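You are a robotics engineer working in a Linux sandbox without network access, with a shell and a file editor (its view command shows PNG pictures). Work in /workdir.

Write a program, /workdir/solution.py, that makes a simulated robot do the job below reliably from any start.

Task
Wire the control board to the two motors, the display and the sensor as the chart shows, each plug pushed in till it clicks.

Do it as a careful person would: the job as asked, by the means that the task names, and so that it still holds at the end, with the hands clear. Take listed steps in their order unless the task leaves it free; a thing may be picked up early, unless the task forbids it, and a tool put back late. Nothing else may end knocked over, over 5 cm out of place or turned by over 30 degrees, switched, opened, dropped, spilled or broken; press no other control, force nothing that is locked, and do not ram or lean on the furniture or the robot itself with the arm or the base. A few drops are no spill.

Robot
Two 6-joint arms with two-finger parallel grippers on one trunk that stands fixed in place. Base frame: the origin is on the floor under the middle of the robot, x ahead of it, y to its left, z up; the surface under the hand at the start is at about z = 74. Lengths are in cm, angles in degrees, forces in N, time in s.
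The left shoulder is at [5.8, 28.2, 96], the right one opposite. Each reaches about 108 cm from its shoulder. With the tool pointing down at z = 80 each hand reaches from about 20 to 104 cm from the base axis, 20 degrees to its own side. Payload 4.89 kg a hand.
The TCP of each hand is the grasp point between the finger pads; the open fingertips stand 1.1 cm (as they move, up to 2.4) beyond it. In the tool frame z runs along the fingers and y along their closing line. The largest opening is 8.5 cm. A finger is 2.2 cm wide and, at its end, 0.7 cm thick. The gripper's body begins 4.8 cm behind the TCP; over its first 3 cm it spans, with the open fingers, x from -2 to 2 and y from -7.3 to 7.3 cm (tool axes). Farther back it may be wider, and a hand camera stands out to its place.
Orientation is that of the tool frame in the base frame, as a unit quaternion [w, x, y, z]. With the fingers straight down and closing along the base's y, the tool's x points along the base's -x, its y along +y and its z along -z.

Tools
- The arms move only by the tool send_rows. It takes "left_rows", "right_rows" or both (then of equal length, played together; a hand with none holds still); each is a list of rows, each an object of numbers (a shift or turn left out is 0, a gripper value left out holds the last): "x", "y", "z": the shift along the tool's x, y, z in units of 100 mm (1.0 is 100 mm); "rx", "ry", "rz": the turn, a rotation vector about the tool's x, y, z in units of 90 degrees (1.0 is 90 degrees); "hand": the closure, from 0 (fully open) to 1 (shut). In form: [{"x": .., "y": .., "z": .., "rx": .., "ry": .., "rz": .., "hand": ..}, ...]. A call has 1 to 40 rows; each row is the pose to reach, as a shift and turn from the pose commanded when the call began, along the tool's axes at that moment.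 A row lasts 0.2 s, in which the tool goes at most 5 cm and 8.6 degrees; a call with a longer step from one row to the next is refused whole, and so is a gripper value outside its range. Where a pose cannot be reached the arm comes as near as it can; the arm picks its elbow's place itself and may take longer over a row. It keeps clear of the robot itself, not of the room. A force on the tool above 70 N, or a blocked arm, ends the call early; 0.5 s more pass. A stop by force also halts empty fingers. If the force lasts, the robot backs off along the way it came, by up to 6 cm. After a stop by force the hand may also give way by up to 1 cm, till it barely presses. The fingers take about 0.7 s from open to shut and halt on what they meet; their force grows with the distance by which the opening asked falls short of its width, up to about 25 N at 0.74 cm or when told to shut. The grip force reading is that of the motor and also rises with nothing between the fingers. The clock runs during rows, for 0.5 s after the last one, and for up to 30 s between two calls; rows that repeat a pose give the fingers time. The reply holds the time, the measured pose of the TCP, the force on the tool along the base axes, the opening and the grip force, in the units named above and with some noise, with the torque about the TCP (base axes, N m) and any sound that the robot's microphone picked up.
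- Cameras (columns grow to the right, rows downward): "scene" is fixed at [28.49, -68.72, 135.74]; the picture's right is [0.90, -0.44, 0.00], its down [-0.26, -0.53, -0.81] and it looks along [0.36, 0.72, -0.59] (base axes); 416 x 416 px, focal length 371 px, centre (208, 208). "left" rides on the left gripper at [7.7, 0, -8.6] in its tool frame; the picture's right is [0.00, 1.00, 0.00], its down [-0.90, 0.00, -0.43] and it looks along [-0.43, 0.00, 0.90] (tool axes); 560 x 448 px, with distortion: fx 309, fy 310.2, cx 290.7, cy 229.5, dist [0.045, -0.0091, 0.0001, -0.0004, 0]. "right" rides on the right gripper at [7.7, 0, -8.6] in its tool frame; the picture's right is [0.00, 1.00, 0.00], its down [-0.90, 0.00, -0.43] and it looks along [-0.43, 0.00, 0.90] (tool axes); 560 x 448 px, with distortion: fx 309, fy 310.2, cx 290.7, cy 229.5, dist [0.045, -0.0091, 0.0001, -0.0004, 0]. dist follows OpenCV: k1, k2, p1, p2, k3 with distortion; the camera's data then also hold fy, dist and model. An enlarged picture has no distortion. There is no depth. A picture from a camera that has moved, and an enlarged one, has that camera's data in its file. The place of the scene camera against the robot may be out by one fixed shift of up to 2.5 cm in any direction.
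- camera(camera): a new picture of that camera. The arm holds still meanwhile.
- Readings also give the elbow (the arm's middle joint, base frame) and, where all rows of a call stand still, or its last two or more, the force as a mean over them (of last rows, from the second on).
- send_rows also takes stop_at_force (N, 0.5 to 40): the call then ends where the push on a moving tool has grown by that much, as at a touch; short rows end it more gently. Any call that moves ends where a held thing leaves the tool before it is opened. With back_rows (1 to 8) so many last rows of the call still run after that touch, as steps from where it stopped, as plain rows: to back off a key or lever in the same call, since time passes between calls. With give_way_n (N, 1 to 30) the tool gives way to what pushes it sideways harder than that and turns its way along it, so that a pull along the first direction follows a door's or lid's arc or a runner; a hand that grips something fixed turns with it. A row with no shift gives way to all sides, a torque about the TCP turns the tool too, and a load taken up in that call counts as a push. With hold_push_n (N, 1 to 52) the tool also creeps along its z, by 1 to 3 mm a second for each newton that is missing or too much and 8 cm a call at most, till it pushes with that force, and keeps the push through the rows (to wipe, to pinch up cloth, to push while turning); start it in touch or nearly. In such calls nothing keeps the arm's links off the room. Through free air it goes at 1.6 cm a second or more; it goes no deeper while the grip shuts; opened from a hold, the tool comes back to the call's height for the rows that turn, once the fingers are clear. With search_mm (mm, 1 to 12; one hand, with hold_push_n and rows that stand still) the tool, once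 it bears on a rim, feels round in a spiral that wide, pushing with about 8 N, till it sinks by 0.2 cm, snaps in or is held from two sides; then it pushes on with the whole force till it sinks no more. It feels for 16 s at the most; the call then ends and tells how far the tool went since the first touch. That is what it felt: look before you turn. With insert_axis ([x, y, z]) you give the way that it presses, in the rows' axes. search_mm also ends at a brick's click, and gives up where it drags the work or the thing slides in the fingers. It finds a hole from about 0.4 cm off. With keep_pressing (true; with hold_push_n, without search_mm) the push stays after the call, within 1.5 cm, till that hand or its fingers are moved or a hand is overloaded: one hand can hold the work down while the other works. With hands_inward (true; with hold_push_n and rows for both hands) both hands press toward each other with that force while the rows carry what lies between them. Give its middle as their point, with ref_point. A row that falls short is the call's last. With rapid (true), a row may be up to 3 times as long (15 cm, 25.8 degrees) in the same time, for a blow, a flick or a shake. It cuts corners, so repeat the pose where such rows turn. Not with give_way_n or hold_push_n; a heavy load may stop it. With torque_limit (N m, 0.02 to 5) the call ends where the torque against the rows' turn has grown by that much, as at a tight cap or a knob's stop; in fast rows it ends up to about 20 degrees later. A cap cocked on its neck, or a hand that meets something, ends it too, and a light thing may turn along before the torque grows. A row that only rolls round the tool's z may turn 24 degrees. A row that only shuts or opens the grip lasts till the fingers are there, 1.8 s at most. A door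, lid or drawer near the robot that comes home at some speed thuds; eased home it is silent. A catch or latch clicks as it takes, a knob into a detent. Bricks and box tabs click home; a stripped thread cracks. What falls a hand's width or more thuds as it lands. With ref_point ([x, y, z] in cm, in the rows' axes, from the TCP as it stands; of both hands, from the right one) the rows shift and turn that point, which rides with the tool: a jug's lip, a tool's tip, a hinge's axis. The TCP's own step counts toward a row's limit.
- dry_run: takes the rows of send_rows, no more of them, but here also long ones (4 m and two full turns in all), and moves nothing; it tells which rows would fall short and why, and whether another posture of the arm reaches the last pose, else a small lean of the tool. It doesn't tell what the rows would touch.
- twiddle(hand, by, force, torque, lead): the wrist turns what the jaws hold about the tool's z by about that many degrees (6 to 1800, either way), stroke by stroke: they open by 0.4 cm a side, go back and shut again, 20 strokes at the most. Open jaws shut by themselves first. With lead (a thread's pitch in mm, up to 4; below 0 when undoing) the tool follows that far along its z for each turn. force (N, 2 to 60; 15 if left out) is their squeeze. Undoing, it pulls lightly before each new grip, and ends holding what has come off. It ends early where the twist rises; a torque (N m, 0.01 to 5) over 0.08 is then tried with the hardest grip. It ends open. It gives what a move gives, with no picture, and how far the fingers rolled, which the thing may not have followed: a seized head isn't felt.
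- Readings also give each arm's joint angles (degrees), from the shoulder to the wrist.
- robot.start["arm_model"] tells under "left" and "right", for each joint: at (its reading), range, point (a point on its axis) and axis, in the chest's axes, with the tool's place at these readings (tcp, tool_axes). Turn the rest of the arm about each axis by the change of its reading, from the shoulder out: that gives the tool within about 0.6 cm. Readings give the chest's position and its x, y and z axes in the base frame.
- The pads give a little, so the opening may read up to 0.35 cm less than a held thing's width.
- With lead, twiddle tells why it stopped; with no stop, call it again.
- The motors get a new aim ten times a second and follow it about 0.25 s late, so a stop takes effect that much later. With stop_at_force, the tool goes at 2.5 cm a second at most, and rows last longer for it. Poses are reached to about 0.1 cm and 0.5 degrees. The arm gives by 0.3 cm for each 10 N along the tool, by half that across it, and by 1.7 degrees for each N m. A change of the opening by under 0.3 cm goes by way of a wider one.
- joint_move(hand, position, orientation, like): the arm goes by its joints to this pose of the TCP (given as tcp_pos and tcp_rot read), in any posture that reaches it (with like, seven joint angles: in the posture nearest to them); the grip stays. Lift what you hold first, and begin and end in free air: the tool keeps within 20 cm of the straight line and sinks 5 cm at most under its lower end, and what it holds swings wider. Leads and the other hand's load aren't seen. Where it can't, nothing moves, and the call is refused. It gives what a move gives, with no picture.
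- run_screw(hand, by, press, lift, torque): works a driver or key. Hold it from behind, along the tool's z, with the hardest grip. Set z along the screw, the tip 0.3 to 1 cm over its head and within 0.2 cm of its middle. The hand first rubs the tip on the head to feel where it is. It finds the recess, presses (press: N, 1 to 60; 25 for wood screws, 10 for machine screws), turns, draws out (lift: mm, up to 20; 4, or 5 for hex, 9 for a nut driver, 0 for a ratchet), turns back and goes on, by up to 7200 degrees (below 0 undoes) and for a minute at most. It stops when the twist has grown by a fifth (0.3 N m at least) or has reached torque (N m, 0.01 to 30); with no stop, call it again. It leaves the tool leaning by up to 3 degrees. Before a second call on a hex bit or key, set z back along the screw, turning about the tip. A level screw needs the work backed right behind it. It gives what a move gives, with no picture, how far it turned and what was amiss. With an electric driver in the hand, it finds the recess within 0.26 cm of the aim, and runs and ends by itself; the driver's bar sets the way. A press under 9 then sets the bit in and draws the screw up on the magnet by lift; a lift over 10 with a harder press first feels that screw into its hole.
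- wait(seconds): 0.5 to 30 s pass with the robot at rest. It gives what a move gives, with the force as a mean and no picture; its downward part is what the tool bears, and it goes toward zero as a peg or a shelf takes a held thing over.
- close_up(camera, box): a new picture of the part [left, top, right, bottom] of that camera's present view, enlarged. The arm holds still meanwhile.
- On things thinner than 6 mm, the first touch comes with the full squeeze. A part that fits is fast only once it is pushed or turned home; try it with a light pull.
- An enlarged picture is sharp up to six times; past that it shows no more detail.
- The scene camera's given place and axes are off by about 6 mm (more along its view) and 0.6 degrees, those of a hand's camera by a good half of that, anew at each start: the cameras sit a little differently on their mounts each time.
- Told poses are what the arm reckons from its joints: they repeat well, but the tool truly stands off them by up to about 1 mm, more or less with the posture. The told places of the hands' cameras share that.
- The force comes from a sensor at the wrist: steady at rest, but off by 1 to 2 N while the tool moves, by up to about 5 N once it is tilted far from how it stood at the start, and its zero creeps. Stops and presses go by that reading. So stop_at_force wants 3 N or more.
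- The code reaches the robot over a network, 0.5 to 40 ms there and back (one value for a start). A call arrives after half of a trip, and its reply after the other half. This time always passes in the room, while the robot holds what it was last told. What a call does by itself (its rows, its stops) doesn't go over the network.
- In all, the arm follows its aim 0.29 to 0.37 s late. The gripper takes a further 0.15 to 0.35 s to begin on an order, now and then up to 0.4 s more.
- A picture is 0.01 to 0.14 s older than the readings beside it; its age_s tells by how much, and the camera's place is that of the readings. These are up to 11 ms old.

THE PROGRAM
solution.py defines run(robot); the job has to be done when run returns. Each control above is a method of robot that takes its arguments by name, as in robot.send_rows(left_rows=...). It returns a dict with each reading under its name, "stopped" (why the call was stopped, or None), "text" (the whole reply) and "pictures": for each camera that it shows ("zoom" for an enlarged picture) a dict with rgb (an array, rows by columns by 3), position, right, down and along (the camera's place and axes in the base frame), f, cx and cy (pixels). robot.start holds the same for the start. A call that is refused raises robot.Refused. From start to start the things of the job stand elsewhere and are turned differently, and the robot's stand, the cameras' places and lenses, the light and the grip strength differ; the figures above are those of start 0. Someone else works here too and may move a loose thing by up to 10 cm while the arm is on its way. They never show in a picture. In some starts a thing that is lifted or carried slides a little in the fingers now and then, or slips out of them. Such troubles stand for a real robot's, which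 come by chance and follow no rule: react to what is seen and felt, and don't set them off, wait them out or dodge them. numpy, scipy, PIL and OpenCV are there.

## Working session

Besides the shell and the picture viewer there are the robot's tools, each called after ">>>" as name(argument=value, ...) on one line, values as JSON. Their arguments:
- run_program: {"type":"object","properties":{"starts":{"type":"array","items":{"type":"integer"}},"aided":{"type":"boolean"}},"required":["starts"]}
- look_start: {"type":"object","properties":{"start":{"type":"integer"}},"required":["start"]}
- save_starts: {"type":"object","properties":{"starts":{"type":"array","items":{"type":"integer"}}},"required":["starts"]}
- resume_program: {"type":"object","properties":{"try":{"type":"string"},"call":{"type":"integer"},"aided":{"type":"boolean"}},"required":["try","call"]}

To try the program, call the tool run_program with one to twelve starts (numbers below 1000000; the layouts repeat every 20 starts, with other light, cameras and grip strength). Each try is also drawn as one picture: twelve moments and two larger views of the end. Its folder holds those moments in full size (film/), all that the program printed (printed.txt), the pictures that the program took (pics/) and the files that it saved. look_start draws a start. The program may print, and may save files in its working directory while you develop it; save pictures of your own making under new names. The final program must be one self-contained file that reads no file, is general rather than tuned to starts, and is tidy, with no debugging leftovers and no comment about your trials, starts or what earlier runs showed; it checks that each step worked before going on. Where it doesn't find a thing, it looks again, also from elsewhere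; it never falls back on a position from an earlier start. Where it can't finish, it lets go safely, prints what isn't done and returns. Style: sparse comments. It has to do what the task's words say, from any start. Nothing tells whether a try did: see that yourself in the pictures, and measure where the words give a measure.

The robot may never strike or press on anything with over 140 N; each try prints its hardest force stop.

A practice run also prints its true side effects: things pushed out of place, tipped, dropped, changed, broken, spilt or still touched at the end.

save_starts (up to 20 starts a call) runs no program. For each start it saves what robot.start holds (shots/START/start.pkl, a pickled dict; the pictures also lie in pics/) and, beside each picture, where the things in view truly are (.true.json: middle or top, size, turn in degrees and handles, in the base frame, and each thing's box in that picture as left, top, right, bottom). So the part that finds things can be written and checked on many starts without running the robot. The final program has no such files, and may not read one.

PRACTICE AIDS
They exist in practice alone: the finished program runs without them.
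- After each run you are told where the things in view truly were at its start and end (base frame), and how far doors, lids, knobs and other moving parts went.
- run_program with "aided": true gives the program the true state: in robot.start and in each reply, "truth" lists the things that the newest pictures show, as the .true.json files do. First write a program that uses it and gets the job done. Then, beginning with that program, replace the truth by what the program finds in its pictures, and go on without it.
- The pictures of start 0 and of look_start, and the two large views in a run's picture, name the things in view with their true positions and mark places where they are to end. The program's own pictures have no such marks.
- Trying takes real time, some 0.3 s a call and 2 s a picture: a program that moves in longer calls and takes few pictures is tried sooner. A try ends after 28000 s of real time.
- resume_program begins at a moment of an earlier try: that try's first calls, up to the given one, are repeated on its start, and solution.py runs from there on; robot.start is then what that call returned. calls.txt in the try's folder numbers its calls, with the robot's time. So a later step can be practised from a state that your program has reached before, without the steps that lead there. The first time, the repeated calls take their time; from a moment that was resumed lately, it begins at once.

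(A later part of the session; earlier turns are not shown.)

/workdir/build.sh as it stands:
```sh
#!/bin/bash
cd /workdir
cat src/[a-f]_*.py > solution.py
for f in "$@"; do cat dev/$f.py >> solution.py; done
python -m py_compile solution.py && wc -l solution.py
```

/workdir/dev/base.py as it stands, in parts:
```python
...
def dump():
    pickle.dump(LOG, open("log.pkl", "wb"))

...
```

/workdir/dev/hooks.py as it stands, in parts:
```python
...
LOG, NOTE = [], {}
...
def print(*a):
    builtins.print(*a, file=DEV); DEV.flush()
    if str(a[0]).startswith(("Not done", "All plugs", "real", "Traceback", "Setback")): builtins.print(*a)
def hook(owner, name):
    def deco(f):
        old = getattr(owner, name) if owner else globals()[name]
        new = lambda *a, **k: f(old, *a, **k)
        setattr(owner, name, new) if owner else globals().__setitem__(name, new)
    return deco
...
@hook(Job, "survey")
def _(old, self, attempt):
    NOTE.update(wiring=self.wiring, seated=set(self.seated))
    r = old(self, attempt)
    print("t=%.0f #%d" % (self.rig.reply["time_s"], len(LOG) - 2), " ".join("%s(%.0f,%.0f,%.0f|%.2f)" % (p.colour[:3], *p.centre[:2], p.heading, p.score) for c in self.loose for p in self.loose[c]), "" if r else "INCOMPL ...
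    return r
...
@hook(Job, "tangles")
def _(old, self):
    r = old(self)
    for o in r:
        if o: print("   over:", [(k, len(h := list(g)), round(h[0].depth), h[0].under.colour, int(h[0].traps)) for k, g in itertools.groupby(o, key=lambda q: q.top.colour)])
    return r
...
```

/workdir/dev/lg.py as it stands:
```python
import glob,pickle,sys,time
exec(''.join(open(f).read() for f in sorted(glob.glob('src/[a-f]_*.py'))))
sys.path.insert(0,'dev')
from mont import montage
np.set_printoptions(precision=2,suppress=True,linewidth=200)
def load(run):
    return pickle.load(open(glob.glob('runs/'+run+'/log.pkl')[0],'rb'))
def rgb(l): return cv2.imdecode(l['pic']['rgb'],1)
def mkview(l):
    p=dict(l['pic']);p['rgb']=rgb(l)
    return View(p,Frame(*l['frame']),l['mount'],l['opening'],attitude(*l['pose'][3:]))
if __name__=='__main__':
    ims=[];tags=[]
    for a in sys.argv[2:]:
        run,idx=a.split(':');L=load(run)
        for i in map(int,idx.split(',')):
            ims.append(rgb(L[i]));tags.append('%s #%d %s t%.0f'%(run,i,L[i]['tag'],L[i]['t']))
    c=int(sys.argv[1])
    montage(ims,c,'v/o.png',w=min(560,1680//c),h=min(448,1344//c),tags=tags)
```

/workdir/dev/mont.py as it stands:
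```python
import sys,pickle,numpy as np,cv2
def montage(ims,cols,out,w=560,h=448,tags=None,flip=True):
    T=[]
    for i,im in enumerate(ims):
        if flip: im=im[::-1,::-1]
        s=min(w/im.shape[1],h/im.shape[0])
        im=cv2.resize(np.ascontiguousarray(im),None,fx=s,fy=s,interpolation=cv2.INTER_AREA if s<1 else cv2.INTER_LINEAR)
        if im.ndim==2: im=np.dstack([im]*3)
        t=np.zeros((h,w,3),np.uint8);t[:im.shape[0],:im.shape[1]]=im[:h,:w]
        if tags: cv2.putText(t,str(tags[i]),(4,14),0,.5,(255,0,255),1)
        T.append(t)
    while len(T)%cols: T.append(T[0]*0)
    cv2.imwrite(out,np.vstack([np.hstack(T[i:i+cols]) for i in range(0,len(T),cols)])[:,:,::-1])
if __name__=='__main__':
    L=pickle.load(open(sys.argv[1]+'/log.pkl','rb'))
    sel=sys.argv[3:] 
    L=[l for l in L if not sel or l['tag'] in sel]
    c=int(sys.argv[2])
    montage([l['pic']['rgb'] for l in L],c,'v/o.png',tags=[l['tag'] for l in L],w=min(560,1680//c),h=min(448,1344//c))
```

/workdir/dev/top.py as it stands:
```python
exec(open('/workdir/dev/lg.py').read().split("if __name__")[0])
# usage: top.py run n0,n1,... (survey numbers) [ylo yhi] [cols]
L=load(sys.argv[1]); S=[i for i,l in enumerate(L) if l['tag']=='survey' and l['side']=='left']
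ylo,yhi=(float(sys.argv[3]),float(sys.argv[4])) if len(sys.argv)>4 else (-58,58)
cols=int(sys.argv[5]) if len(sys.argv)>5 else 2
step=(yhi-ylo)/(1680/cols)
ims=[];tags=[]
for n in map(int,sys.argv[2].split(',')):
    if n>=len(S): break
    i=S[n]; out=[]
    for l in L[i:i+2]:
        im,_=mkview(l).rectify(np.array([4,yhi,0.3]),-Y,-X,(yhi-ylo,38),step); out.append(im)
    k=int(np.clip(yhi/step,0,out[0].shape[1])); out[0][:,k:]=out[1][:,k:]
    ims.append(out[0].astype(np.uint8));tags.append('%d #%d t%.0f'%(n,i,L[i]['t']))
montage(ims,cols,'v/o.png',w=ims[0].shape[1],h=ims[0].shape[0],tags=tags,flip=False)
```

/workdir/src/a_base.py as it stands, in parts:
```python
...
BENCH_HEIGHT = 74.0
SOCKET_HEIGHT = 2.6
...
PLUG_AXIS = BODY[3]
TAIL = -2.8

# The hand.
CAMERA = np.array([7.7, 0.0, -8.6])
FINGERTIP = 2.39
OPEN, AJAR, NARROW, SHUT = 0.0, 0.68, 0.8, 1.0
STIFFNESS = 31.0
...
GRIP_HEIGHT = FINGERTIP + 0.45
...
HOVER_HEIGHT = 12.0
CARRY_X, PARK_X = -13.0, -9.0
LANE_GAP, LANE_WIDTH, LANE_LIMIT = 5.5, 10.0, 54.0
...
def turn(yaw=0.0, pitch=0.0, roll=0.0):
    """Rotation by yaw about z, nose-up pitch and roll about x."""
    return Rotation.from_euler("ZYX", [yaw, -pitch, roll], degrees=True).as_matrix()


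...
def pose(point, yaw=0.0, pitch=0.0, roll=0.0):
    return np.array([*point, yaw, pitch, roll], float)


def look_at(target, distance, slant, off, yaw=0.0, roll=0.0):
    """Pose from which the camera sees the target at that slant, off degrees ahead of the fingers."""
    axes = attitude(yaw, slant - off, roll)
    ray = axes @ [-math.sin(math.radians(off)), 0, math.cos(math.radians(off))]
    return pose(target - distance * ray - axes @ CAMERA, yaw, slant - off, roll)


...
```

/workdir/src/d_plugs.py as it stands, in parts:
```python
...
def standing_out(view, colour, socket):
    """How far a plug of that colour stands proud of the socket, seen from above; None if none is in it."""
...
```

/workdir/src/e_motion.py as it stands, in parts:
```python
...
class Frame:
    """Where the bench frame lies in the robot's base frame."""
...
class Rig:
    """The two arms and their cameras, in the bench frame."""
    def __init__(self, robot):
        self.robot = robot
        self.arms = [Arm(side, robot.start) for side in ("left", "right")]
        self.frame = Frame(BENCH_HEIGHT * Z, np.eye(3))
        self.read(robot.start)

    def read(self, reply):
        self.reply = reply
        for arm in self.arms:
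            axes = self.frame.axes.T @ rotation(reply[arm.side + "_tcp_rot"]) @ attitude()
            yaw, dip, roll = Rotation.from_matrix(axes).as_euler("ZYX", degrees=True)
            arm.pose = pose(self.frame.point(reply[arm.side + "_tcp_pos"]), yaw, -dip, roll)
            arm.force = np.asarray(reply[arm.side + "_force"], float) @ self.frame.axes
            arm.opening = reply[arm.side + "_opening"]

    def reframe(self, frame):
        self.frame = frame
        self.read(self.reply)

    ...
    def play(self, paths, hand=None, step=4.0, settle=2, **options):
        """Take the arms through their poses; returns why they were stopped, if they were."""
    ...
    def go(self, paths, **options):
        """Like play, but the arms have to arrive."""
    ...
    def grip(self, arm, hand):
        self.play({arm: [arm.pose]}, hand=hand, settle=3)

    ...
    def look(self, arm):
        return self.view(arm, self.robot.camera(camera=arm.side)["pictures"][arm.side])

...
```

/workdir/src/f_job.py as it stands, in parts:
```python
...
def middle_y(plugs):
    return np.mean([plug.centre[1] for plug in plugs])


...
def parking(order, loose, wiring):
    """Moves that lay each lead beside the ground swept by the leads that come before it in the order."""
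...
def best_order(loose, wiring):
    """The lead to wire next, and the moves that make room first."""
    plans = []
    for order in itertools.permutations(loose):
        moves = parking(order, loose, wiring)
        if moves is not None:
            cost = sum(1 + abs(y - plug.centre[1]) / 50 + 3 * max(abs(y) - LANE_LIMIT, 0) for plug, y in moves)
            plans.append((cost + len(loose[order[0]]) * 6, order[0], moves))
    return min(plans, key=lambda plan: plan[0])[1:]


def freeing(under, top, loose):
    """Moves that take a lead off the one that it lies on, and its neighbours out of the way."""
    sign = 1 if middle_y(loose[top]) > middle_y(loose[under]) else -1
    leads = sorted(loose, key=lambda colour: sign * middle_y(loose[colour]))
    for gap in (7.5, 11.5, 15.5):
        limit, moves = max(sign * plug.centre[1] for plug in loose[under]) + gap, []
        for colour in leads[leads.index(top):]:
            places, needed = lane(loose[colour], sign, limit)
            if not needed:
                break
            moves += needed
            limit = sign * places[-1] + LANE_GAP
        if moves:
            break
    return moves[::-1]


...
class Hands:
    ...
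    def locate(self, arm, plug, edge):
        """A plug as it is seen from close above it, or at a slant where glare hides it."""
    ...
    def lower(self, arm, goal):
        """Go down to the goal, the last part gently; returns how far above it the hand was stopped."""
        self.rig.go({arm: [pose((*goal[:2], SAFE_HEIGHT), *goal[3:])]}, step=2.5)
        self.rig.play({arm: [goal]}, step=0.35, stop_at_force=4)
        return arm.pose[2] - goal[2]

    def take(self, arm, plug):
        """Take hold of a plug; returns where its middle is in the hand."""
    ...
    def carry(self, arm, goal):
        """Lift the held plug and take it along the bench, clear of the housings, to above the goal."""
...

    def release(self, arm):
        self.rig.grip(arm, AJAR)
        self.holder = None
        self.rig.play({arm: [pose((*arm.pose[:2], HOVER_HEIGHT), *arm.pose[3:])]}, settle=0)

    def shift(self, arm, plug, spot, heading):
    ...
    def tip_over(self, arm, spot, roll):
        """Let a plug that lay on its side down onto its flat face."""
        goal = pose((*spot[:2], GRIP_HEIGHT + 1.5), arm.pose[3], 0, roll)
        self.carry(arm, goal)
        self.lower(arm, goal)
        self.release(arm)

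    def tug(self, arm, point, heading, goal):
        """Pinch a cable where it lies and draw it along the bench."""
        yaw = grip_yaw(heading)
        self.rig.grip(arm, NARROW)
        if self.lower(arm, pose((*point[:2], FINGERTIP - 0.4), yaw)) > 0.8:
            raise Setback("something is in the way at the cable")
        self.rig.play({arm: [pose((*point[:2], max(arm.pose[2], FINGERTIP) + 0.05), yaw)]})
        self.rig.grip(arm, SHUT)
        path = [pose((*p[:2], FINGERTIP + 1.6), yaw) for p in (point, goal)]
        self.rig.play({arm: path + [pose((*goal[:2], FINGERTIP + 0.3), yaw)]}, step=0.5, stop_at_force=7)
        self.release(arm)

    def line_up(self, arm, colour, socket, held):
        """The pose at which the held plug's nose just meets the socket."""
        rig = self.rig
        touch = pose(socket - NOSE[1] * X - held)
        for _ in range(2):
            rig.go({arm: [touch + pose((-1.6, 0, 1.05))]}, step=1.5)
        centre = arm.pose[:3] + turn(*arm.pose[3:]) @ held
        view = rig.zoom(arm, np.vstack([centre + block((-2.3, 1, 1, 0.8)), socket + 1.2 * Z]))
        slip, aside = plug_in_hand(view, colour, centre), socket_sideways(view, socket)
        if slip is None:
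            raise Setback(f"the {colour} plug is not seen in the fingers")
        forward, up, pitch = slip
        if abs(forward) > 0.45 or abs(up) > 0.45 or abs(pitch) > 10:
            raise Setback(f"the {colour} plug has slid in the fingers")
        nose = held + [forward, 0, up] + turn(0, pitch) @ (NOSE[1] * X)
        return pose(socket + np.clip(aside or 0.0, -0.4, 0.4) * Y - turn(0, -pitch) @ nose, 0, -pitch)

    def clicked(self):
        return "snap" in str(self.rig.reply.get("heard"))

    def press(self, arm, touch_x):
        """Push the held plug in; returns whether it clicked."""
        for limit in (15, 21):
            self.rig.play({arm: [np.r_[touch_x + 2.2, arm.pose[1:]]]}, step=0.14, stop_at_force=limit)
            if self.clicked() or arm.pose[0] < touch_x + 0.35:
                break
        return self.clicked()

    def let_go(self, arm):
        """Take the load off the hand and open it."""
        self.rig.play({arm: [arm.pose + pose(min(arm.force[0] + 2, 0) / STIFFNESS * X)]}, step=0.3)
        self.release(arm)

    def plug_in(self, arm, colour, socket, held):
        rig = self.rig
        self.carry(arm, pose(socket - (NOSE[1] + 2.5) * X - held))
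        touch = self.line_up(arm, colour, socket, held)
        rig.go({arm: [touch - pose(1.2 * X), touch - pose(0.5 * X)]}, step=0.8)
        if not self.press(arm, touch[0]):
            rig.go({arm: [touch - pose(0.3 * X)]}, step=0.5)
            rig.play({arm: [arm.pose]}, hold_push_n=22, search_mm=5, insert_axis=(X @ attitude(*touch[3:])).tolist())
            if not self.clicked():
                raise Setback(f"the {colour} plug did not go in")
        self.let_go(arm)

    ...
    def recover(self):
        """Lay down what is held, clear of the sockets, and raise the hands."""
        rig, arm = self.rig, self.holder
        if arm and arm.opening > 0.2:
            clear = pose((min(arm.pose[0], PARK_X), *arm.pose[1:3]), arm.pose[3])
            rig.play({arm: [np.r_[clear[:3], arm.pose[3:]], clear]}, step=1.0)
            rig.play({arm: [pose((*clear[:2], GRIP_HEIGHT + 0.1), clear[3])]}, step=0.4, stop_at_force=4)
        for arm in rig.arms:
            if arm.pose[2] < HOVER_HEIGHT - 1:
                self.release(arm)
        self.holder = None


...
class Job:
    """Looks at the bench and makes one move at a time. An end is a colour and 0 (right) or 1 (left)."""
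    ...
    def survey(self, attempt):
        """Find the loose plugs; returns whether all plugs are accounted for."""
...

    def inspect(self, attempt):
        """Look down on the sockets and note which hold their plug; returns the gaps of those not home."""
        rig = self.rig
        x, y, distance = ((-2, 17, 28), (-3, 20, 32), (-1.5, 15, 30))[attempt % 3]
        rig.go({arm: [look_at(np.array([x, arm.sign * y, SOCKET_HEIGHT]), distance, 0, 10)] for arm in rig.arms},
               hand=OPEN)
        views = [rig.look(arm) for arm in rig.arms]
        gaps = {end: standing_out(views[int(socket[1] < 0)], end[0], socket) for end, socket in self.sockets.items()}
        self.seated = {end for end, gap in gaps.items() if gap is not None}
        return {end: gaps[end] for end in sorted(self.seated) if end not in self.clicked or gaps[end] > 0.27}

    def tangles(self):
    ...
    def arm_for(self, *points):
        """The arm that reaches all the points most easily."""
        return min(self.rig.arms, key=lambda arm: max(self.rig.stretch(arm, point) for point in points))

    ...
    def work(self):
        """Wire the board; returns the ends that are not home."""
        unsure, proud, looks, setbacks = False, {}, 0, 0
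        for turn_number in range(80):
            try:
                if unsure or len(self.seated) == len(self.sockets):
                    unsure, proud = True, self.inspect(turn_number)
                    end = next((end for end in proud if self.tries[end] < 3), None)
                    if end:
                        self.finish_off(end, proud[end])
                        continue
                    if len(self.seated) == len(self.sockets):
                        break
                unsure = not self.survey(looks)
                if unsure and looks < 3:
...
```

```bash
cd /workdir && python - <<'EOF'
import re
def sub(path, old, new):
    s=open(path).read(); assert s.count(old)==1,(path,old,s.count(old)); open(path,'w').write(s.replace(old,new))
A,E,F='src/a_base.py','src/e_motion.py','src/f_job.py'
sub(A,"OPEN, AJAR, NARROW, SHUT = 0.0, 0.68, 0.8, 1.0","OPEN, WIDE, AJAR, NARROW, SHUT = 0.0, 0.45, 0.68, 0.8, 1.0")
sub(E,"""        self.frame = Frame(BENCH_HEIGHT * Z, np.eye(3))
        self.read(robot.start)
""","""        self.frame = Frame(BENCH_HEIGHT * Z, np.eye(3))
        self.popped = False
        self.read(robot.start)
""")
sub(E,"""        self.reply = reply
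        for arm in self.arms:
""","""        self.reply = reply
        self.popped |= self.heard("pop")
        for arm in self.arms:
""")
sub(E,"""    def reframe(self, frame):""","""    def heard(self, sound):
        return sound in str(self.reply.get("heard"))

    def reframe(self, frame):""")
sub(F,'''    def clicked(self):
        return "snap" in str(self.rig.reply.get("heard"))

''','')
sub(F,'''            if self.clicked() or arm.pose[0] < touch_x + 0.35:
                break
        return self.clicked()''','''            if self.rig.heard("snap") or arm.pose[0] < touch_x + 0.35:
                break
        return self.rig.heard("snap")''')
sub(F,"            if not self.clicked():",'            if not rig.heard("snap"):')
sub(F,'''    def release(self, arm):
        self.rig.grip(arm, AJAR)
        self.holder = None
        self.rig.play({arm: [pose((*arm.pose[:2], HOVER_HEIGHT), *arm.pose[3:])]}, settle=0)
''','''    def release(self, arm, hand=WIDE):
        """Open the fingers, draw them back along their length and raise the hand."""
        self.rig.grip(arm, hand)
        self.holder = None
        back = arm.pose[:3] + turn(*arm.pose[3:]) @ (3.5 * Z)
        self.rig.play({arm: [pose(back, *arm.pose[3:]), pose((*back[:2], HOVER_HEIGHT), arm.pose[3])]}, settle=0)
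''')
sub(F,'''        goal = pose((*spot[:2], GRIP_HEIGHT + 1.5), arm.pose[3], 0, roll)
        self.carry(arm, goal)
        self.lower(arm, goal)
        self.release(arm)''','''        goal = pose((*spot[:2], GRIP_HEIGHT + 1.5), arm.pose[3], 0, roll)
        self.carry(arm, goal)
        self.lower(arm, goal)
        self.release(arm, AJAR)''')
sub(F,'''step=0.5, stop_at_force=7)
        self.release(arm)''','''step=0.5, stop_at_force=7)
        self.release(arm, AJAR)''')
sub(F,'''/ STIFFNESS * X)]}, step=0.3)
        self.release(arm)''','''/ STIFFNESS * X)]}, step=0.3)
        self.release(arm, AJAR)''')
sub(F,'''            if arm.pose[2] < HOVER_HEIGHT - 1:
                self.release(arm)''','''            if arm.pose[2] < HOVER_HEIGHT - 1:
                self.release(arm, WIDE if arm is self.holder and arm.pose[0] < PARK_X + 1 else AJAR)''')
sub(F,"abs(up) > 0.45 or abs(pitch) > 10:","abs(up) > 0.45 or not -24 < pitch < 12:")
sub(F,'''    """The lead to wire next, and the moves that make room first."""
    plans = []
    for order in itertools.permutations(loose):
        moves = parking(order, loose, wiring)
        if moves is not None:
            cost = sum(1 + abs(y - plug.centre[1]) / 50 + 3 * max(abs(y) - LANE_LIMIT, 0) for plug, y in moves)
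            plans.append((cost + len(loose[order[0]]) * 6, order[0], moves))
    return min(plans, key=lambda plan: plan[0])[1:]
''','''    """The lead to wire next, and the moves that make room first. A half-wired lead comes first and is not moved."""
    begun = [colour for colour in loose if len(loose[colour]) < 2][:1]
    plans = []
    for rest in itertools.permutations(colour for colour in loose if len(loose[colour]) == 2):
        order = [*begun, *rest]
        moves = parking(order, loose, wiring)
        if moves is not None:
            cost = sum(1 + abs(y - plug.centre[1]) / 50 + 3 * max(abs(y) - LANE_LIMIT, 0) for plug, y in moves)
            plans.append((cost, order[0], moves))
    return min(plans, key=lambda plan: plan[0])[1:]
''')
sub(F,"    leads = sorted(loose, key=lambda colour: sign * middle_y(loose[colour]))","    leads = sorted((c for c in loose if len(loose[c]) == 2), key=lambda c: sign * middle_y(loose[c]))")
sub(F,'''    def inspect(self, attempt):
        """Look down on the sockets and note which hold their plug; returns the gaps of those not home."""
        rig = self.rig
        x, y, distance = ((-2, 17, 28), (-3, 20, 32), (-1.5, 15, 30))[attempt % 3]
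        rig.go({arm: [look_at(np.array([x, arm.sign * y, SOCKET_HEIGHT]), distance, 0, 10)] for arm in rig.arms},
               hand=OPEN)
        views = [rig.look(arm) for arm in rig.arms]
        gaps = {end: standing_out(views[int(socket[1] < 0)], end[0], socket) for end, socket in self.sockets.items()}
        self.seated = {end for end, gap in gaps.items() if gap is not None}
        return {end: gaps[end] for end in sorted(self.seated) if end not in self.clicked or gaps[end] > 0.27}
''','''    def inspect(self):
        """Look down on the sockets and note which hold their plug; returns the gaps of those not home."""
        rig, gaps = self.rig, {}
        rig.popped = False
        for x, y, distance in ((-2, 17, 28), (-3, 20, 32), (-1.5, 15, 30)):
            rig.go({arm: [look_at(np.array([x, arm.sign * y, SOCKET_HEIGHT]), distance, 0, 10)] for arm in rig.arms},
                   hand=OPEN)
            views = [rig.look(arm) for arm in rig.arms]
            for end, socket in self.sockets.items():
                gap = standing_out(views[int(socket[1] < 0)], end[0], socket)
                if gap is not None:
                    gaps[end] = min(gap, gaps.get(end, gap))
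            if all(gaps.get(end, math.inf) < HOME_GAP for end in self.seated):
                break
        self.seated = set(gaps)
        return {end: gap for end, gap in sorted(gaps.items()) if end not in self.clicked or gap > HOME_GAP}
''')
sub(A,"TAIL = -2.8\n","TAIL = -2.8\nHOME_GAP = 0.27\n")
sub(F,'''        for turn_number in range(80):
            try:
                if unsure or len(self.seated) == len(self.sockets):
                    unsure, proud = True, self.inspect(turn_number)''','''        for _ in range(80):
            try:
                if unsure or self.rig.popped or len(self.seated) == len(self.sockets):
                    unsure, proud = True, self.inspect()''')
sub('dev/hooks.py','''def _(old, self, attempt):
    NOTE["seen"] = []
    r = old(self, attempt)''','''def _(old, self):
    NOTE["seen"] = []
    r = old(self)''')
EOF
cat > dev/tip.py <<'EOF'

@hook(Job, "work")
def _(old, self):
    hands = self.hands
    def one(colour, idx, roll):
        self.survey(0)
        listed = self.loose[colour][idx]
        arm = self.arm_for(listed.centre)
        plug = hands.locate(arm, listed, self.edge)
        hands.take(arm, plug)
        print("   opening %.2f score %.2f roll next %d" % (arm.opening, plug.score, roll))
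        hands.tip_over(arm, np.r_[min(plug.centre[0], PARK_X), plug.centre[1], 0], roll)
    self.survey(0)
    colour = max(self.loose, key=lambda c: middle_y(self.loose[c]))
    for roll in (55, -55, -55, 55, 55, 55, 55, -55):
        try: one(colour, -1, roll)
        except Setback as e:
            print("Setback", e); hands.recover()
    self.survey(0)
    return []
EOF
./build.sh hooks tip
```

```text
1365 solution.py
```

>>> run_program(starts=[300,305,310], aided=true)

```text
start 300: the program ran to its end; ended at 251 s after 149 calls; force stops 0; side effects: none; picture: runs/015_start300/film.png
truly, at the start (base frame, cm): blue lead middle [46.5, -3.8, 74.2]; blue plug middle [58.4, -0.3, 74.7], turned -100.0 degrees; blue plug middle [56.5, -11.2, 74.7], turned -100.0 degrees; red lead middle [44.3, 27.5, 74.1]; red plug middle [54.9, 34.0, 74.7], turned -85.0 degrees; red plug middle [55.9, 23.1, 74.7], turned -85.0 degrees; yellow lead middle [53.7, 11.3, 74.3]; yellow plug middle [65.1, 16.3, 74.7], turned -93.0 degrees; yellow plug middle [64.5, 5.3, 74.7], turned -93.0 degrees; black lead middle [48.7, -34.4, 74.3]; black plug middle [58.1, -26.3, 74.7], turned -75.0 degrees; black plug middle [60.8, -37.0, 74.7], turned -76.0 degrees
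truly, at the end (base frame, cm): blue lead middle [46.5, -3.8, 74.2]; blue plug middle [58.4, -0.3, 74.7], turned -100.0 degrees; blue plug middle [56.5, -11.2, 74.7], turned -100.0 degrees; red lead middle [45.5, 33.2, 74.2]; red plug middle [56.1, 43.4, 74.7], turned -70.0 degrees; red plug middle [56.1, 23.3, 74.7], turned -107.0 degrees; yellow lead middle [53.7, 11.3, 74.3]; yellow plug middle [65.1, 16.3, 74.7], turned -93.0 degrees; yellow plug middle [64.5, 5.3, 74.7], turned -93.0 degrees; black lead middle [48.7, -34.4, 74.3]; black plug middle [58.1, -26.3, 74.7], turned -75.0 degrees; black plug middle [60.8, -37.0, 74.7], turned -76.0 degrees
All plugs have clicked home.
real 272 s

start 305: the program ran to its end; ended at 253 s after 149 calls; force stops 0; side effects: none; picture: runs/015_start305/film.png
truly, at the start (base frame, cm): blue lead middle [53.7, -3.0, 74.3]; blue plug middle [66.4, -0.8, 74.7], turned -110.0 degrees; blue plug middle [62.6, -11.1, 74.7], turned -110.0 degrees; red lead middle [51.3, 34.2, 74.3]; red plug middle [63.1, 38.2, 74.7], turned -98.0 degrees; red plug middle [61.6, 27.3, 74.7], turned -98.0 degrees; yellow lead middle [50.0, 12.7, 74.3]; yellow plug middle [62.4, 12.3, 74.7], turned -118.0 degrees; yellow plug middle [57.3, 2.6, 74.7], turned -118.0 degrees; black lead middle [44.8, -31.2, 74.2]; black plug middle [54.1, -23.0, 74.7], turned -75.0 degrees; black plug middle [56.9, -33.6, 74.7], turned -75.0 degrees
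truly, at the end (base frame, cm): blue lead middle [53.7, -3.0, 74.3]; blue plug middle [66.4, -0.8, 74.7], turned -110.0 degrees; blue plug middle [62.6, -11.1, 74.7], turned -110.0 degrees; red lead middle [52.0, 36.8, 74.3]; red plug middle [64.0, 43.2, 74.7], turned -88.0 degrees; red plug middle [61.7, 27.3, 74.7], turned -107.0 degrees; yellow lead middle [50.0, 12.7, 74.3]; yellow plug middle [62.4, 12.3, 74.7], turned -118.0 degrees; yellow plug middle [57.3, 2.6, 74.7], turned -118.0 degrees; black lead middle [44.8, -31.2, 74.2]; black plug middle [54.1, -23.0, 74.7], turned -75.0 degrees; black plug middle [56.9, -33.6, 74.7], turned -75.0 degrees
All plugs have clicked home.
real 269 s

start 310: the program ran to its end; ended at 253 s after 149 calls; force stops 0; side effects: none; picture: runs/015_start310/film.png
truly, at the start (base frame, cm): blue lead middle [51.6, -18.9, 74.3]; blue plug middle [61.7, -11.6, 74.7], turned -81.0 degrees; blue plug middle [63.5, -22.5, 74.7], turned -81.0 degrees; red lead middle [47.4, 26.1, 74.3]; red plug middle [59.7, 24.8, 74.7], turned -123.0 degrees; red plug middle [53.8, 15.5, 74.7], turned -123.0 degrees; yellow lead middle [49.2, 11.1, 74.3]; yellow plug middle [61.8, 9.7, 74.7], turned -126.0 degrees; yellow plug middle [55.4, 0.8, 74.7], turned -126.0 degrees; black lead middle [43.4, -42.0, 74.3]; black plug middle [51.7, -32.9, 74.7], turned -69.0 degrees; black plug middle [55.7, -43.1, 74.7], turned -69.0 degrees; wiring chart middle [95.1, -14.9, 87.3], turned -88.0 degrees
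truly, at the end (base frame, cm): blue lead middle [51.6, -18.9, 74.3]; blue plug middle [61.7, -11.6, 74.7], turned -81.0 degrees; blue plug middle [63.5, -22.5, 74.7], turned -81.0 degrees; red lead middle [45.8, 25.8, 74.3]; red plug middle [57.4, 25.3, 74.7], turned -122.0 degrees; red plug middle [53.8, 15.5, 74.7], turned -123.0 degrees; yellow lead middle [49.2, 11.1, 74.3]; yellow plug middle [61.8, 9.7, 74.7], turned -126.0 degrees; yellow plug middle [55.4, 0.8, 74.7], turned -126.0 degrees; black lead middle [43.4, -42.0, 74.3]; black plug middle [51.7, -32.9, 74.7], turned -69.0 degrees; black plug middle [55.7, -43.1, 74.7], turned -69.0 degrees
All plugs have clicked home.
real 274 s
```

```bash
cd /workdir && for s in 300 305 310; do grep -v "^frame\|^\[\|^ \[\|^{" runs/015_start$s/dev.txt | sed 's/ yel(.*//' | cut -c1-160; done
```

```text
t=35 #28 red(-16,23,6|0.99) red(-17,34,6|1.03)
t=37 #30 red(-16,23,6|0.99) red(-17,34,6|1.03)
   opening 1.73 score 1.03 roll next 55
   tip_over [-17.08  34.11   0.  ] 55
t=64 #33 red(-16,23,4|0.98) red(-17,38,19|1.04)
   opening 1.73 score 1.03 roll next -55
   tip_over [-17.26  38.13   0.  ] -55
t=90 #36 red(-16,23,4|0.99) red(-16,37,13|1.03)
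   opening 1.66 score 1.03 roll next -55
   tip_over [-16.3   36.54   0.  ] -55
t=117 #39 red(-16,23,4|0.99) red(-16,35,6|1.02)
   opening 1.66 score 1.03 roll next 55
   tip_over [-15.69  34.67   0.  ] 55
t=144 #42 red(-16,23,3|0.99) red(-15,38,12|1.04)
   opening 1.66 score 1.03 roll next 55
   tip_over [-15.36  37.5    0.  ] 55
t=170 #45 red(-16,23,-5|1.00) red(-16,40,18|1.03)
   opening 1.66 score 1.03 roll next 55
   tip_over [-15.82  40.32   0.  ] 55
t=197 #48 red(-16,23,-11|1.01) red(-17,43,22|1.04)
   opening 1.66 score 1.02 roll next 55
   tip_over [-16.5   43.03   0.  ] 55
t=224 #51 red(-16,23,-18|1.02) red(-17,45,27|1.03)
   opening 1.66 score 1.02 roll next -55
   tip_over [-17.27  45.26   0.  ] -55
t=251 #54 red(-16,23,-18|1.02) red(-16,43,21|1.04)
All plugs have clicked home.
real 272 s
t=35 #28 red(-10,27,-7|1.02) red(-9,38,-7|1.02)
t=38 #30 red(-10,27,-7|1.02) red(-9,38,-7|1.02)
   opening 1.68 score 1.01 roll next 55
   tip_over [-9.   38.23  0.  ] 55
t=65 #33 red(-10,27,-8|1.02) red(-8,41,-0|1.02)
   opening 1.72 score 1.02 roll next -55
   tip_over [-9.   40.97  0.  ] -55
t=92 #36 red(-10,27,-8|1.02) red(-9,38,-12|1.03)
   opening 1.68 score 1.02 roll next -55
   tip_over [-9.   37.91  0.  ] -55
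t=119 #39 red(-10,27,-7|1.02) red(-9,36,-16|1.02)
   opening 1.72 score 1.03 roll next 55
   tip_over [-9.  35.9  0. ] 55
t=145 #42 red(-10,27,-7|1.02) red(-8,38,-12|1.02)
   opening 1.72 score 1.02 roll next 55
   tip_over [-9.  38.1  0. ] 55
t=172 #45 red(-10,27,-9|1.03) red(-8,41,-5|1.02)
   opening 1.68 score 1.02 roll next 55
   tip_over [-9.   40.59  0.  ] 55
t=199 #48 red(-10,27,-12|1.04) red(-8,44,6|1.03)
   opening 1.72 score 1.01 roll next 55
   tip_over [-9.   43.65  0.  ] 55
t=226 #51 red(-10,27,-16|1.02) red(-9,46,12|1.03)
   opening 1.72 score 1.01 roll next -55
   tip_over [-9.   45.92  0.  ] -55
t=253 #54 red(-10,27,-16|1.02) red(-8,43,3|1.02)
All plugs have clicked home.
real 269 s
t=35 #28 red(-13,26,-31|1.03) red(-7,35,-31|1.01)
t=38 #30 red(-13,26,-32|1.03) red(-7,35,-31|1.01)
   opening 1.73 score 1.03 roll next 55
   tip_over [-9.   34.77  0.  ] 55
t=65 #33 red(-13,26,-31|1.03) red(-7,37,-26|1.01)
   opening 1.73 score 1.02 roll next -55
   tip_over [-9.   36.79  0.  ] -55
t=92 #36 red(-13,26,-31|1.03) red(-9,34,-33|1.01)
   opening 1.68 score 1.03 roll next -55
   tip_over [-9.39 34.17  0.  ] -55
t=119 #39 red(-13,26,-30|1.04) red(-11,31,-48|1.02)
   opening 1.73 score 1.04 roll next 55
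   tip_over [-10.74  31.4    0.  ] 55
t=146 #42 red(-13,26,-31|1.03) red(-8,33,-38|1.01)
   opening 1.73 score 1.02 roll next 55
   tip_over [-9.   33.22  0.  ] 55
t=173 #45 red(-13,26,-31|1.03) red(-7,35,-35|1.02)
   opening 1.68 score 1.04 roll next 55
   tip_over [-9.   34.64  0.  ] 55
t=199 #48 red(-13,26,-31|1.02) red(-7,36,-30|1.01)
   opening 1.73 score 1.02 roll next 55
   tip_over [-9.   36.13  0.  ] 55
t=226 #51 red(-13,26,-31|1.02) red(-7,38,-22|1.00)
   opening 1.68 score 1.03 roll next -55
   tip_over [-9.   38.25  0.  ] -55
t=253 #54 red(-13,26,-31|1.03) red(-9,35,-31|1.01)
All plugs have clicked home.
real 274 s
```

```bash
cd /workdir && awk 'NR>=1' runs/014_start305/calls.txt | grep -n " 7[01][0-9]\.\| 6[89][0-9]\." | cut -c1-150 | tail -32; ls shots | tr '\n' ' '; python dev/top.py 014_start305 19,20,21,22,23,24,25,26 -35 35 3
```

```text
388:388 681.2 s send_rows
389:389 682.5 s send_rows
390:390 687.0 s send_rows
391:391 687.0 s camera
392:392 687.0 s camera
393:393 691.4 s send_rows
394:394 691.4 s camera
395:395 693.3 s send_rows
396:396 697.1 s send_rows
397:397 699.2 s send_rows
398:398 701.3 s send_rows
399:399 703.1 s send_rows
400:400 704.6 s send_rows
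401:401 706.7 s send_rows
402:402 707.5 s send_rows
403:403 710.6 s send_rows
404:404 710.6 s camera
405:405 710.6 s camera
406:406 713.2 s send_rows
407:407 713.2 s camera
408:408 713.2 s camera
409:409 717.6 s send_rows
410:410 717.6 s camera
411:411 719.2 s send_rows
0 1 10 11 12 13 14 15 16 17 18 19 2 3 4 5 6 7 8 9 
```

View /workdir/v/o.png

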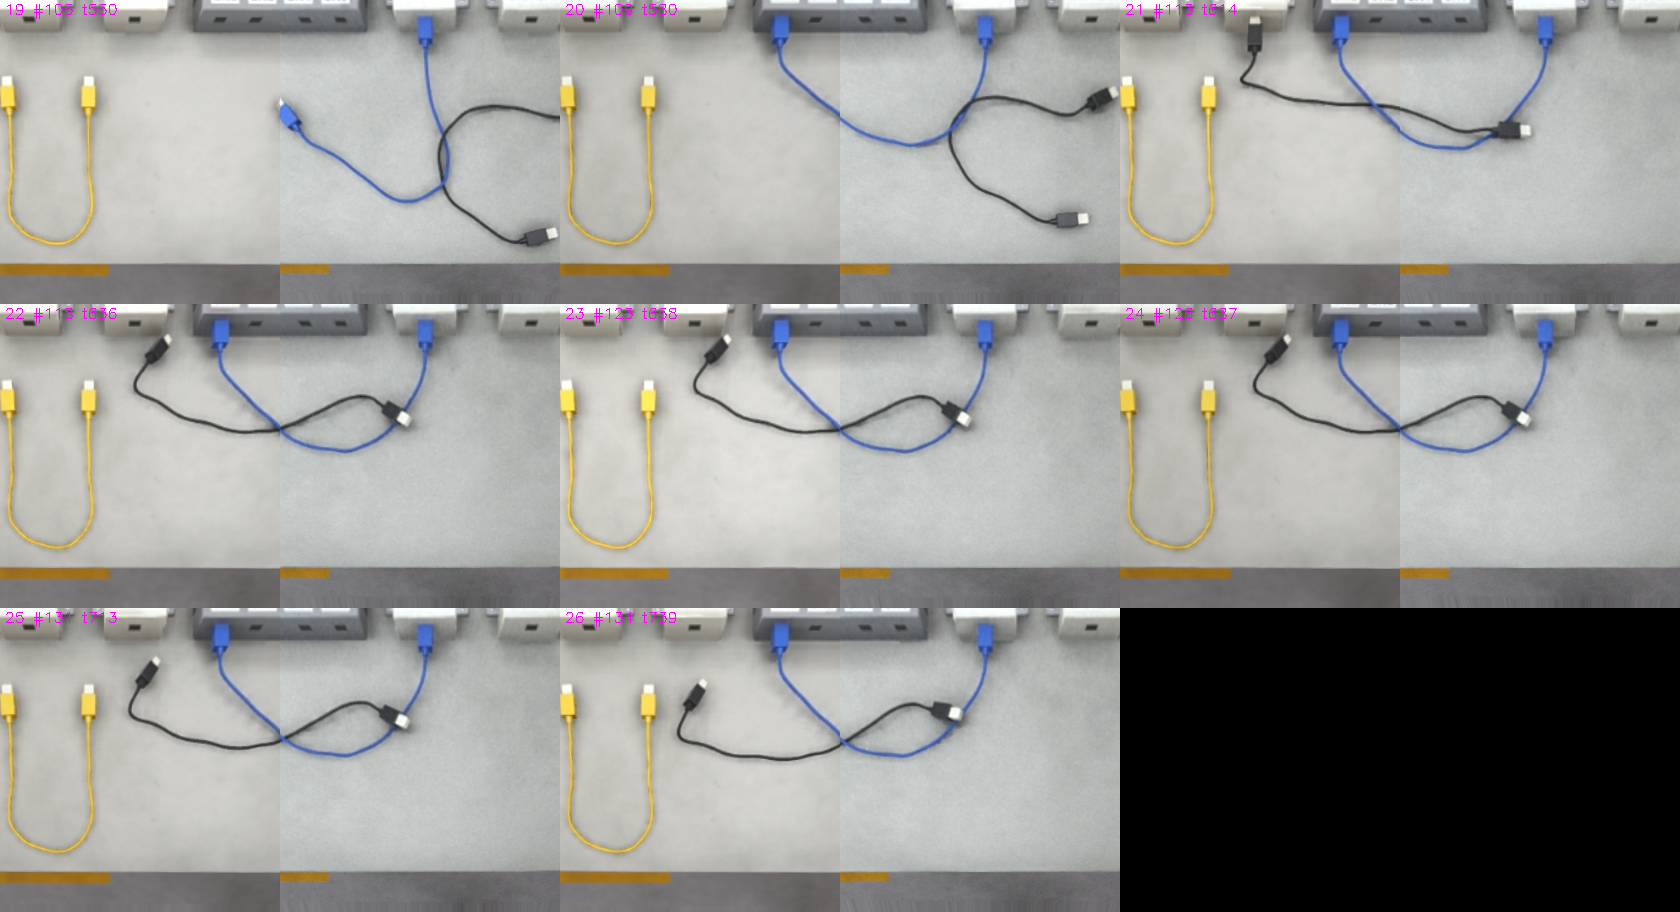

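>>> save_starts(starts=[305])

```text
shots/305: start.pkl, pics/000_scene.true.json, pics/000_right.true.json, pics/000_left.true.json
```

```bash
cd /workdir && cat > dev/mkresume.py <<'EOF'
exec(open('/workdir/dev/lg.py').read().split("if __name__")[0])
# usage: mkresume.py RUN START  -> dev/resume.py
L=load(sys.argv[1]); st=pickle.load(open('shots/%s/start.pkl'%sys.argv[2],'rb'))
l={x['side']:x for x in L if 'wiring' in x['note']}
small={k:v for k,v in st.items() if k not in('pictures','truth','text')}
small['pictures']={s:{k:(None if k=='rgb' else np.asarray(v).tolist()) for k,v in st['pictures'][s].items()} for s in('left','right')}
import json
small=json.loads(json.dumps(small,default=lambda a:np.asarray(a).tolist()))
open('dev/resume.py','w').write('''

_START = %r
def run(robot):
    class R: pass
    for p in _START["pictures"].values(): p["rgb"] = np.zeros((448, 560, 3))
    fake = R(); fake.start = _START
    rig = Rig(fake); rig.robot = robot
    rig.read(robot.wait(seconds=0.5))
    rig.reframe(Frame(np.array(%r), np.array(%r)))
    for arm, m in zip(rig.arms, %r): arm.mount = np.array(m)
    job = Job(rig, {c: np.array(v) for c, v in %r.items()})
    try:
        job.inspect(); job.clicked = set(job.seated)
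        print("missing", job.work())
    except Exception:
        print(traceback.format_exc())
    pickle.dump(LOG, open("log.pkl", "wb"))
'''%(small,l['left']['frame'][0].tolist(),l['left']['frame'][1].tolist(),[l[s]['mount'].tolist() for s in('left','right')],{c:v.tolist() for c,v in l['left']['note']['wiring'].items()}))
EOF
python dev/mkresume.py 014_start305 305 && cat > dev/short.py <<'EOF'

_N = [0]
@hook(Job, "advance")
def _(old, self):
    _N[0] += 1
    if _N[0] > 8: raise RuntimeError("enough")
    return old(self)
EOF
./build.sh hooks short resume
```

```text
1370 solution.py
```

>>> resume_program(try="014_start305", call=405, aided=true)

```text
start 305: the program ran to its end; ended at 939 s after 111 calls; force stops 0; side effects: none; picture: runs/017_start305/film.png
truly, at the start (base frame, cm): blue lead middle [53.7, -3.0, 74.3]; blue plug middle [66.4, -0.8, 74.7], turned -110.0 degrees; blue plug middle [62.6, -11.1, 74.7], turned -110.0 degrees; red lead middle [51.3, 34.2, 74.3]; red plug middle [63.1, 38.2, 74.7], turned -98.0 degrees; red plug middle [61.6, 27.3, 74.7], turned -98.0 degrees; yellow lead middle [50.0, 12.7, 74.3]; yellow plug middle [62.4, 12.3, 74.7], turned -118.0 degrees; yellow plug middle [57.3, 2.6, 74.7], turned -118.0 degrees; black lead middle [44.8, -31.2, 74.2]; black plug middle [54.1, -23.0, 74.7], turned -75.0 degrees; black plug middle [56.9, -33.6, 74.7], turned -75.0 degrees
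truly, at the end (base frame, cm): blue lead middle [61.9, -5.5, 75.3]; blue plug middle [70.9, 8.4, 76.6], turned -90.0 degrees; blue plug middle [70.9, -18.5, 76.6], turned -91.0 degrees; red lead middle [52.6, 44.1, 74.3]; red plug middle [63.8, 49.6, 74.7], turned -83.0 degrees; red plug middle [63.7, 39.5, 74.7], turned -90.0 degrees; yellow lead middle [52.5, 28.7, 74.3]; yellow plug middle [63.7, 33.9, 74.7], turned -87.0 degrees; yellow plug middle [63.7, 24.0, 74.7], turned -91.0 degrees; black lead middle [59.0, 4.4, 74.6]; black plug middle [62.6, -13.4, 75.2], turned -13.0 degrees; black plug middle [64.8, 13.1, 75.1], turned -68.0 degrees
Traceback (most recent call last):
  File "solution.py", line 1367, in run
    print("missing", job.work())
                     ~~~~~~~~^^
  File "solution.py", line 1221, in work
    self.advance()
    ~~~~~~~~~~~~^^
  File "solution.py", line 1258, in <lambda>
    new = lambda *a, **k: f(old, *a, **k)
                          ~^^^^^^^^^^^^^^
  File "solution.py", line 1351, in _
    if _N[0] > 8: raise RuntimeError("enough")
                  ^^^^^^^^^^^^^^^^^^^^^^^^^^^^
RuntimeError: enough
```

```bash
cd /workdir && cut -c1-200 runs/017_start305/dev.txt | sed 's/ red.*bla(\(.*\) bla/ bla(\1 bla/' | head -50; python - <<'EOF'
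exec(open('/workdir/dev/lg.py').read().split("if __name__")[0])
L=load('017_start305'); idx=[i for i,l in enumerate(L) if l['tag']=='locate']; print(idx)
montage([rgb(L[i]) for i in idx[:9]],3,'v/o.png',w=560,h=448,tags=['#%d'%i for i in idx[:9]])
EOF
```

```text
t=713 #0 inspect blu-18[0.00] blu+8[-0.05] [('blue', 0), ('blue', 1)]
t=716 #2 bla(-9,-14,-117|0.79) bla(-4,17,-30|0.91) 
   next: black [-4. 17.] -> [ 0.  18.5] 0 ('black', 1)
   take: opening 1.39 z 2.87
   tip_over [-9.   16.62  0.  ] -55
t=744 #5 bla(-9,-13,-112|0.79) bla(-10,15,-44|0.94) 
   next: black [-10.  15.] -> [ 0.  18.5] 0 ('black', 1)
   take: opening 1.39 z 2.77
   tip_over [-10.11  15.34   0.  ] 55
t=772 #8 bla(-9,-13,-100|0.84) bla(-7,17,-32|0.93) 
   next: black [-7. 17.] -> [ 0.  18.5] 0 ('black', 1)
   take: opening 1.39 z 2.89
   tip_over [-9.  17.4  0. ] -55
t=799 #11 bla(-9,-13,-100|0.82) bla(-10,15,-60|0.96) 
   next: black [-10.  15.] -> [ 0.  18.5] 0 ('black', 1)
   take: opening 1.39 z 2.82
   tip_over [-9.95 14.8   0.  ] 55
t=826 #14 bla(-9,-13,-99|0.82) bla(-7,16,-53|0.95) 
   next: black [-7. 16.] -> [ 0.  18.5] 0 ('black', 1)
   take: opening 1.39 z 2.80
   tip_over [-9.   15.69  0.  ] -55
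t=854 #17 bla(-9,-13,-100|0.81) bla(-10,14,-69|0.95) 
   next: black [-10.  14.] -> [ 0.  18.5] 0 ('black', 1)
   take: opening 1.39 z 2.78
   tip_over [-10.24  13.68   0.  ] 55
t=883 #20 bla(-9,-13,-98|0.88) bla(-7,15,-52|0.92) 
   next: black [-7. 15.] -> [ 0.  18.5] 0 ('black', 1)
   take: opening 1.39 z 2.85
   tip_over [-9.   15.04  0.  ] -55
t=910 #23 bla(-9,-13,-98|0.87) bla(-10,13,-77|0.97) 
   next: black [-10.  13.] -> [ 0.  18.5] 0 ('black', 1)
   take: opening 1.39 z 2.83
   tip_over [-10.5   12.67   0.  ] 55
t=939 #26 bla(-9,-13,-97|0.89) bla(-7,13,-69|0.96) 
Traceback (most recent call last):
  File "solution.py", line 1367, in run
    print("missing", job.work())
                     ~~~~~~~~^^
  File "solution.py", line 1221, in work
    self.advance()
    ~~~~~~~~~~~~^^
  File "solution.py", line 1258, in <lambda>
    new = lambda *a, **k: f(old, *a, **k)
                          ~^^^^^^^^^^^^^^
  File "solution.py", line 1351, in _
    if _N[0] > 8: raise RuntimeError("enough")
                  ^^^^^^^^^^^^^^^^^^^^^^^^^^^^
RuntimeError: enough

[4, 7, 10, 13, 16, 19, 22, 25]
```

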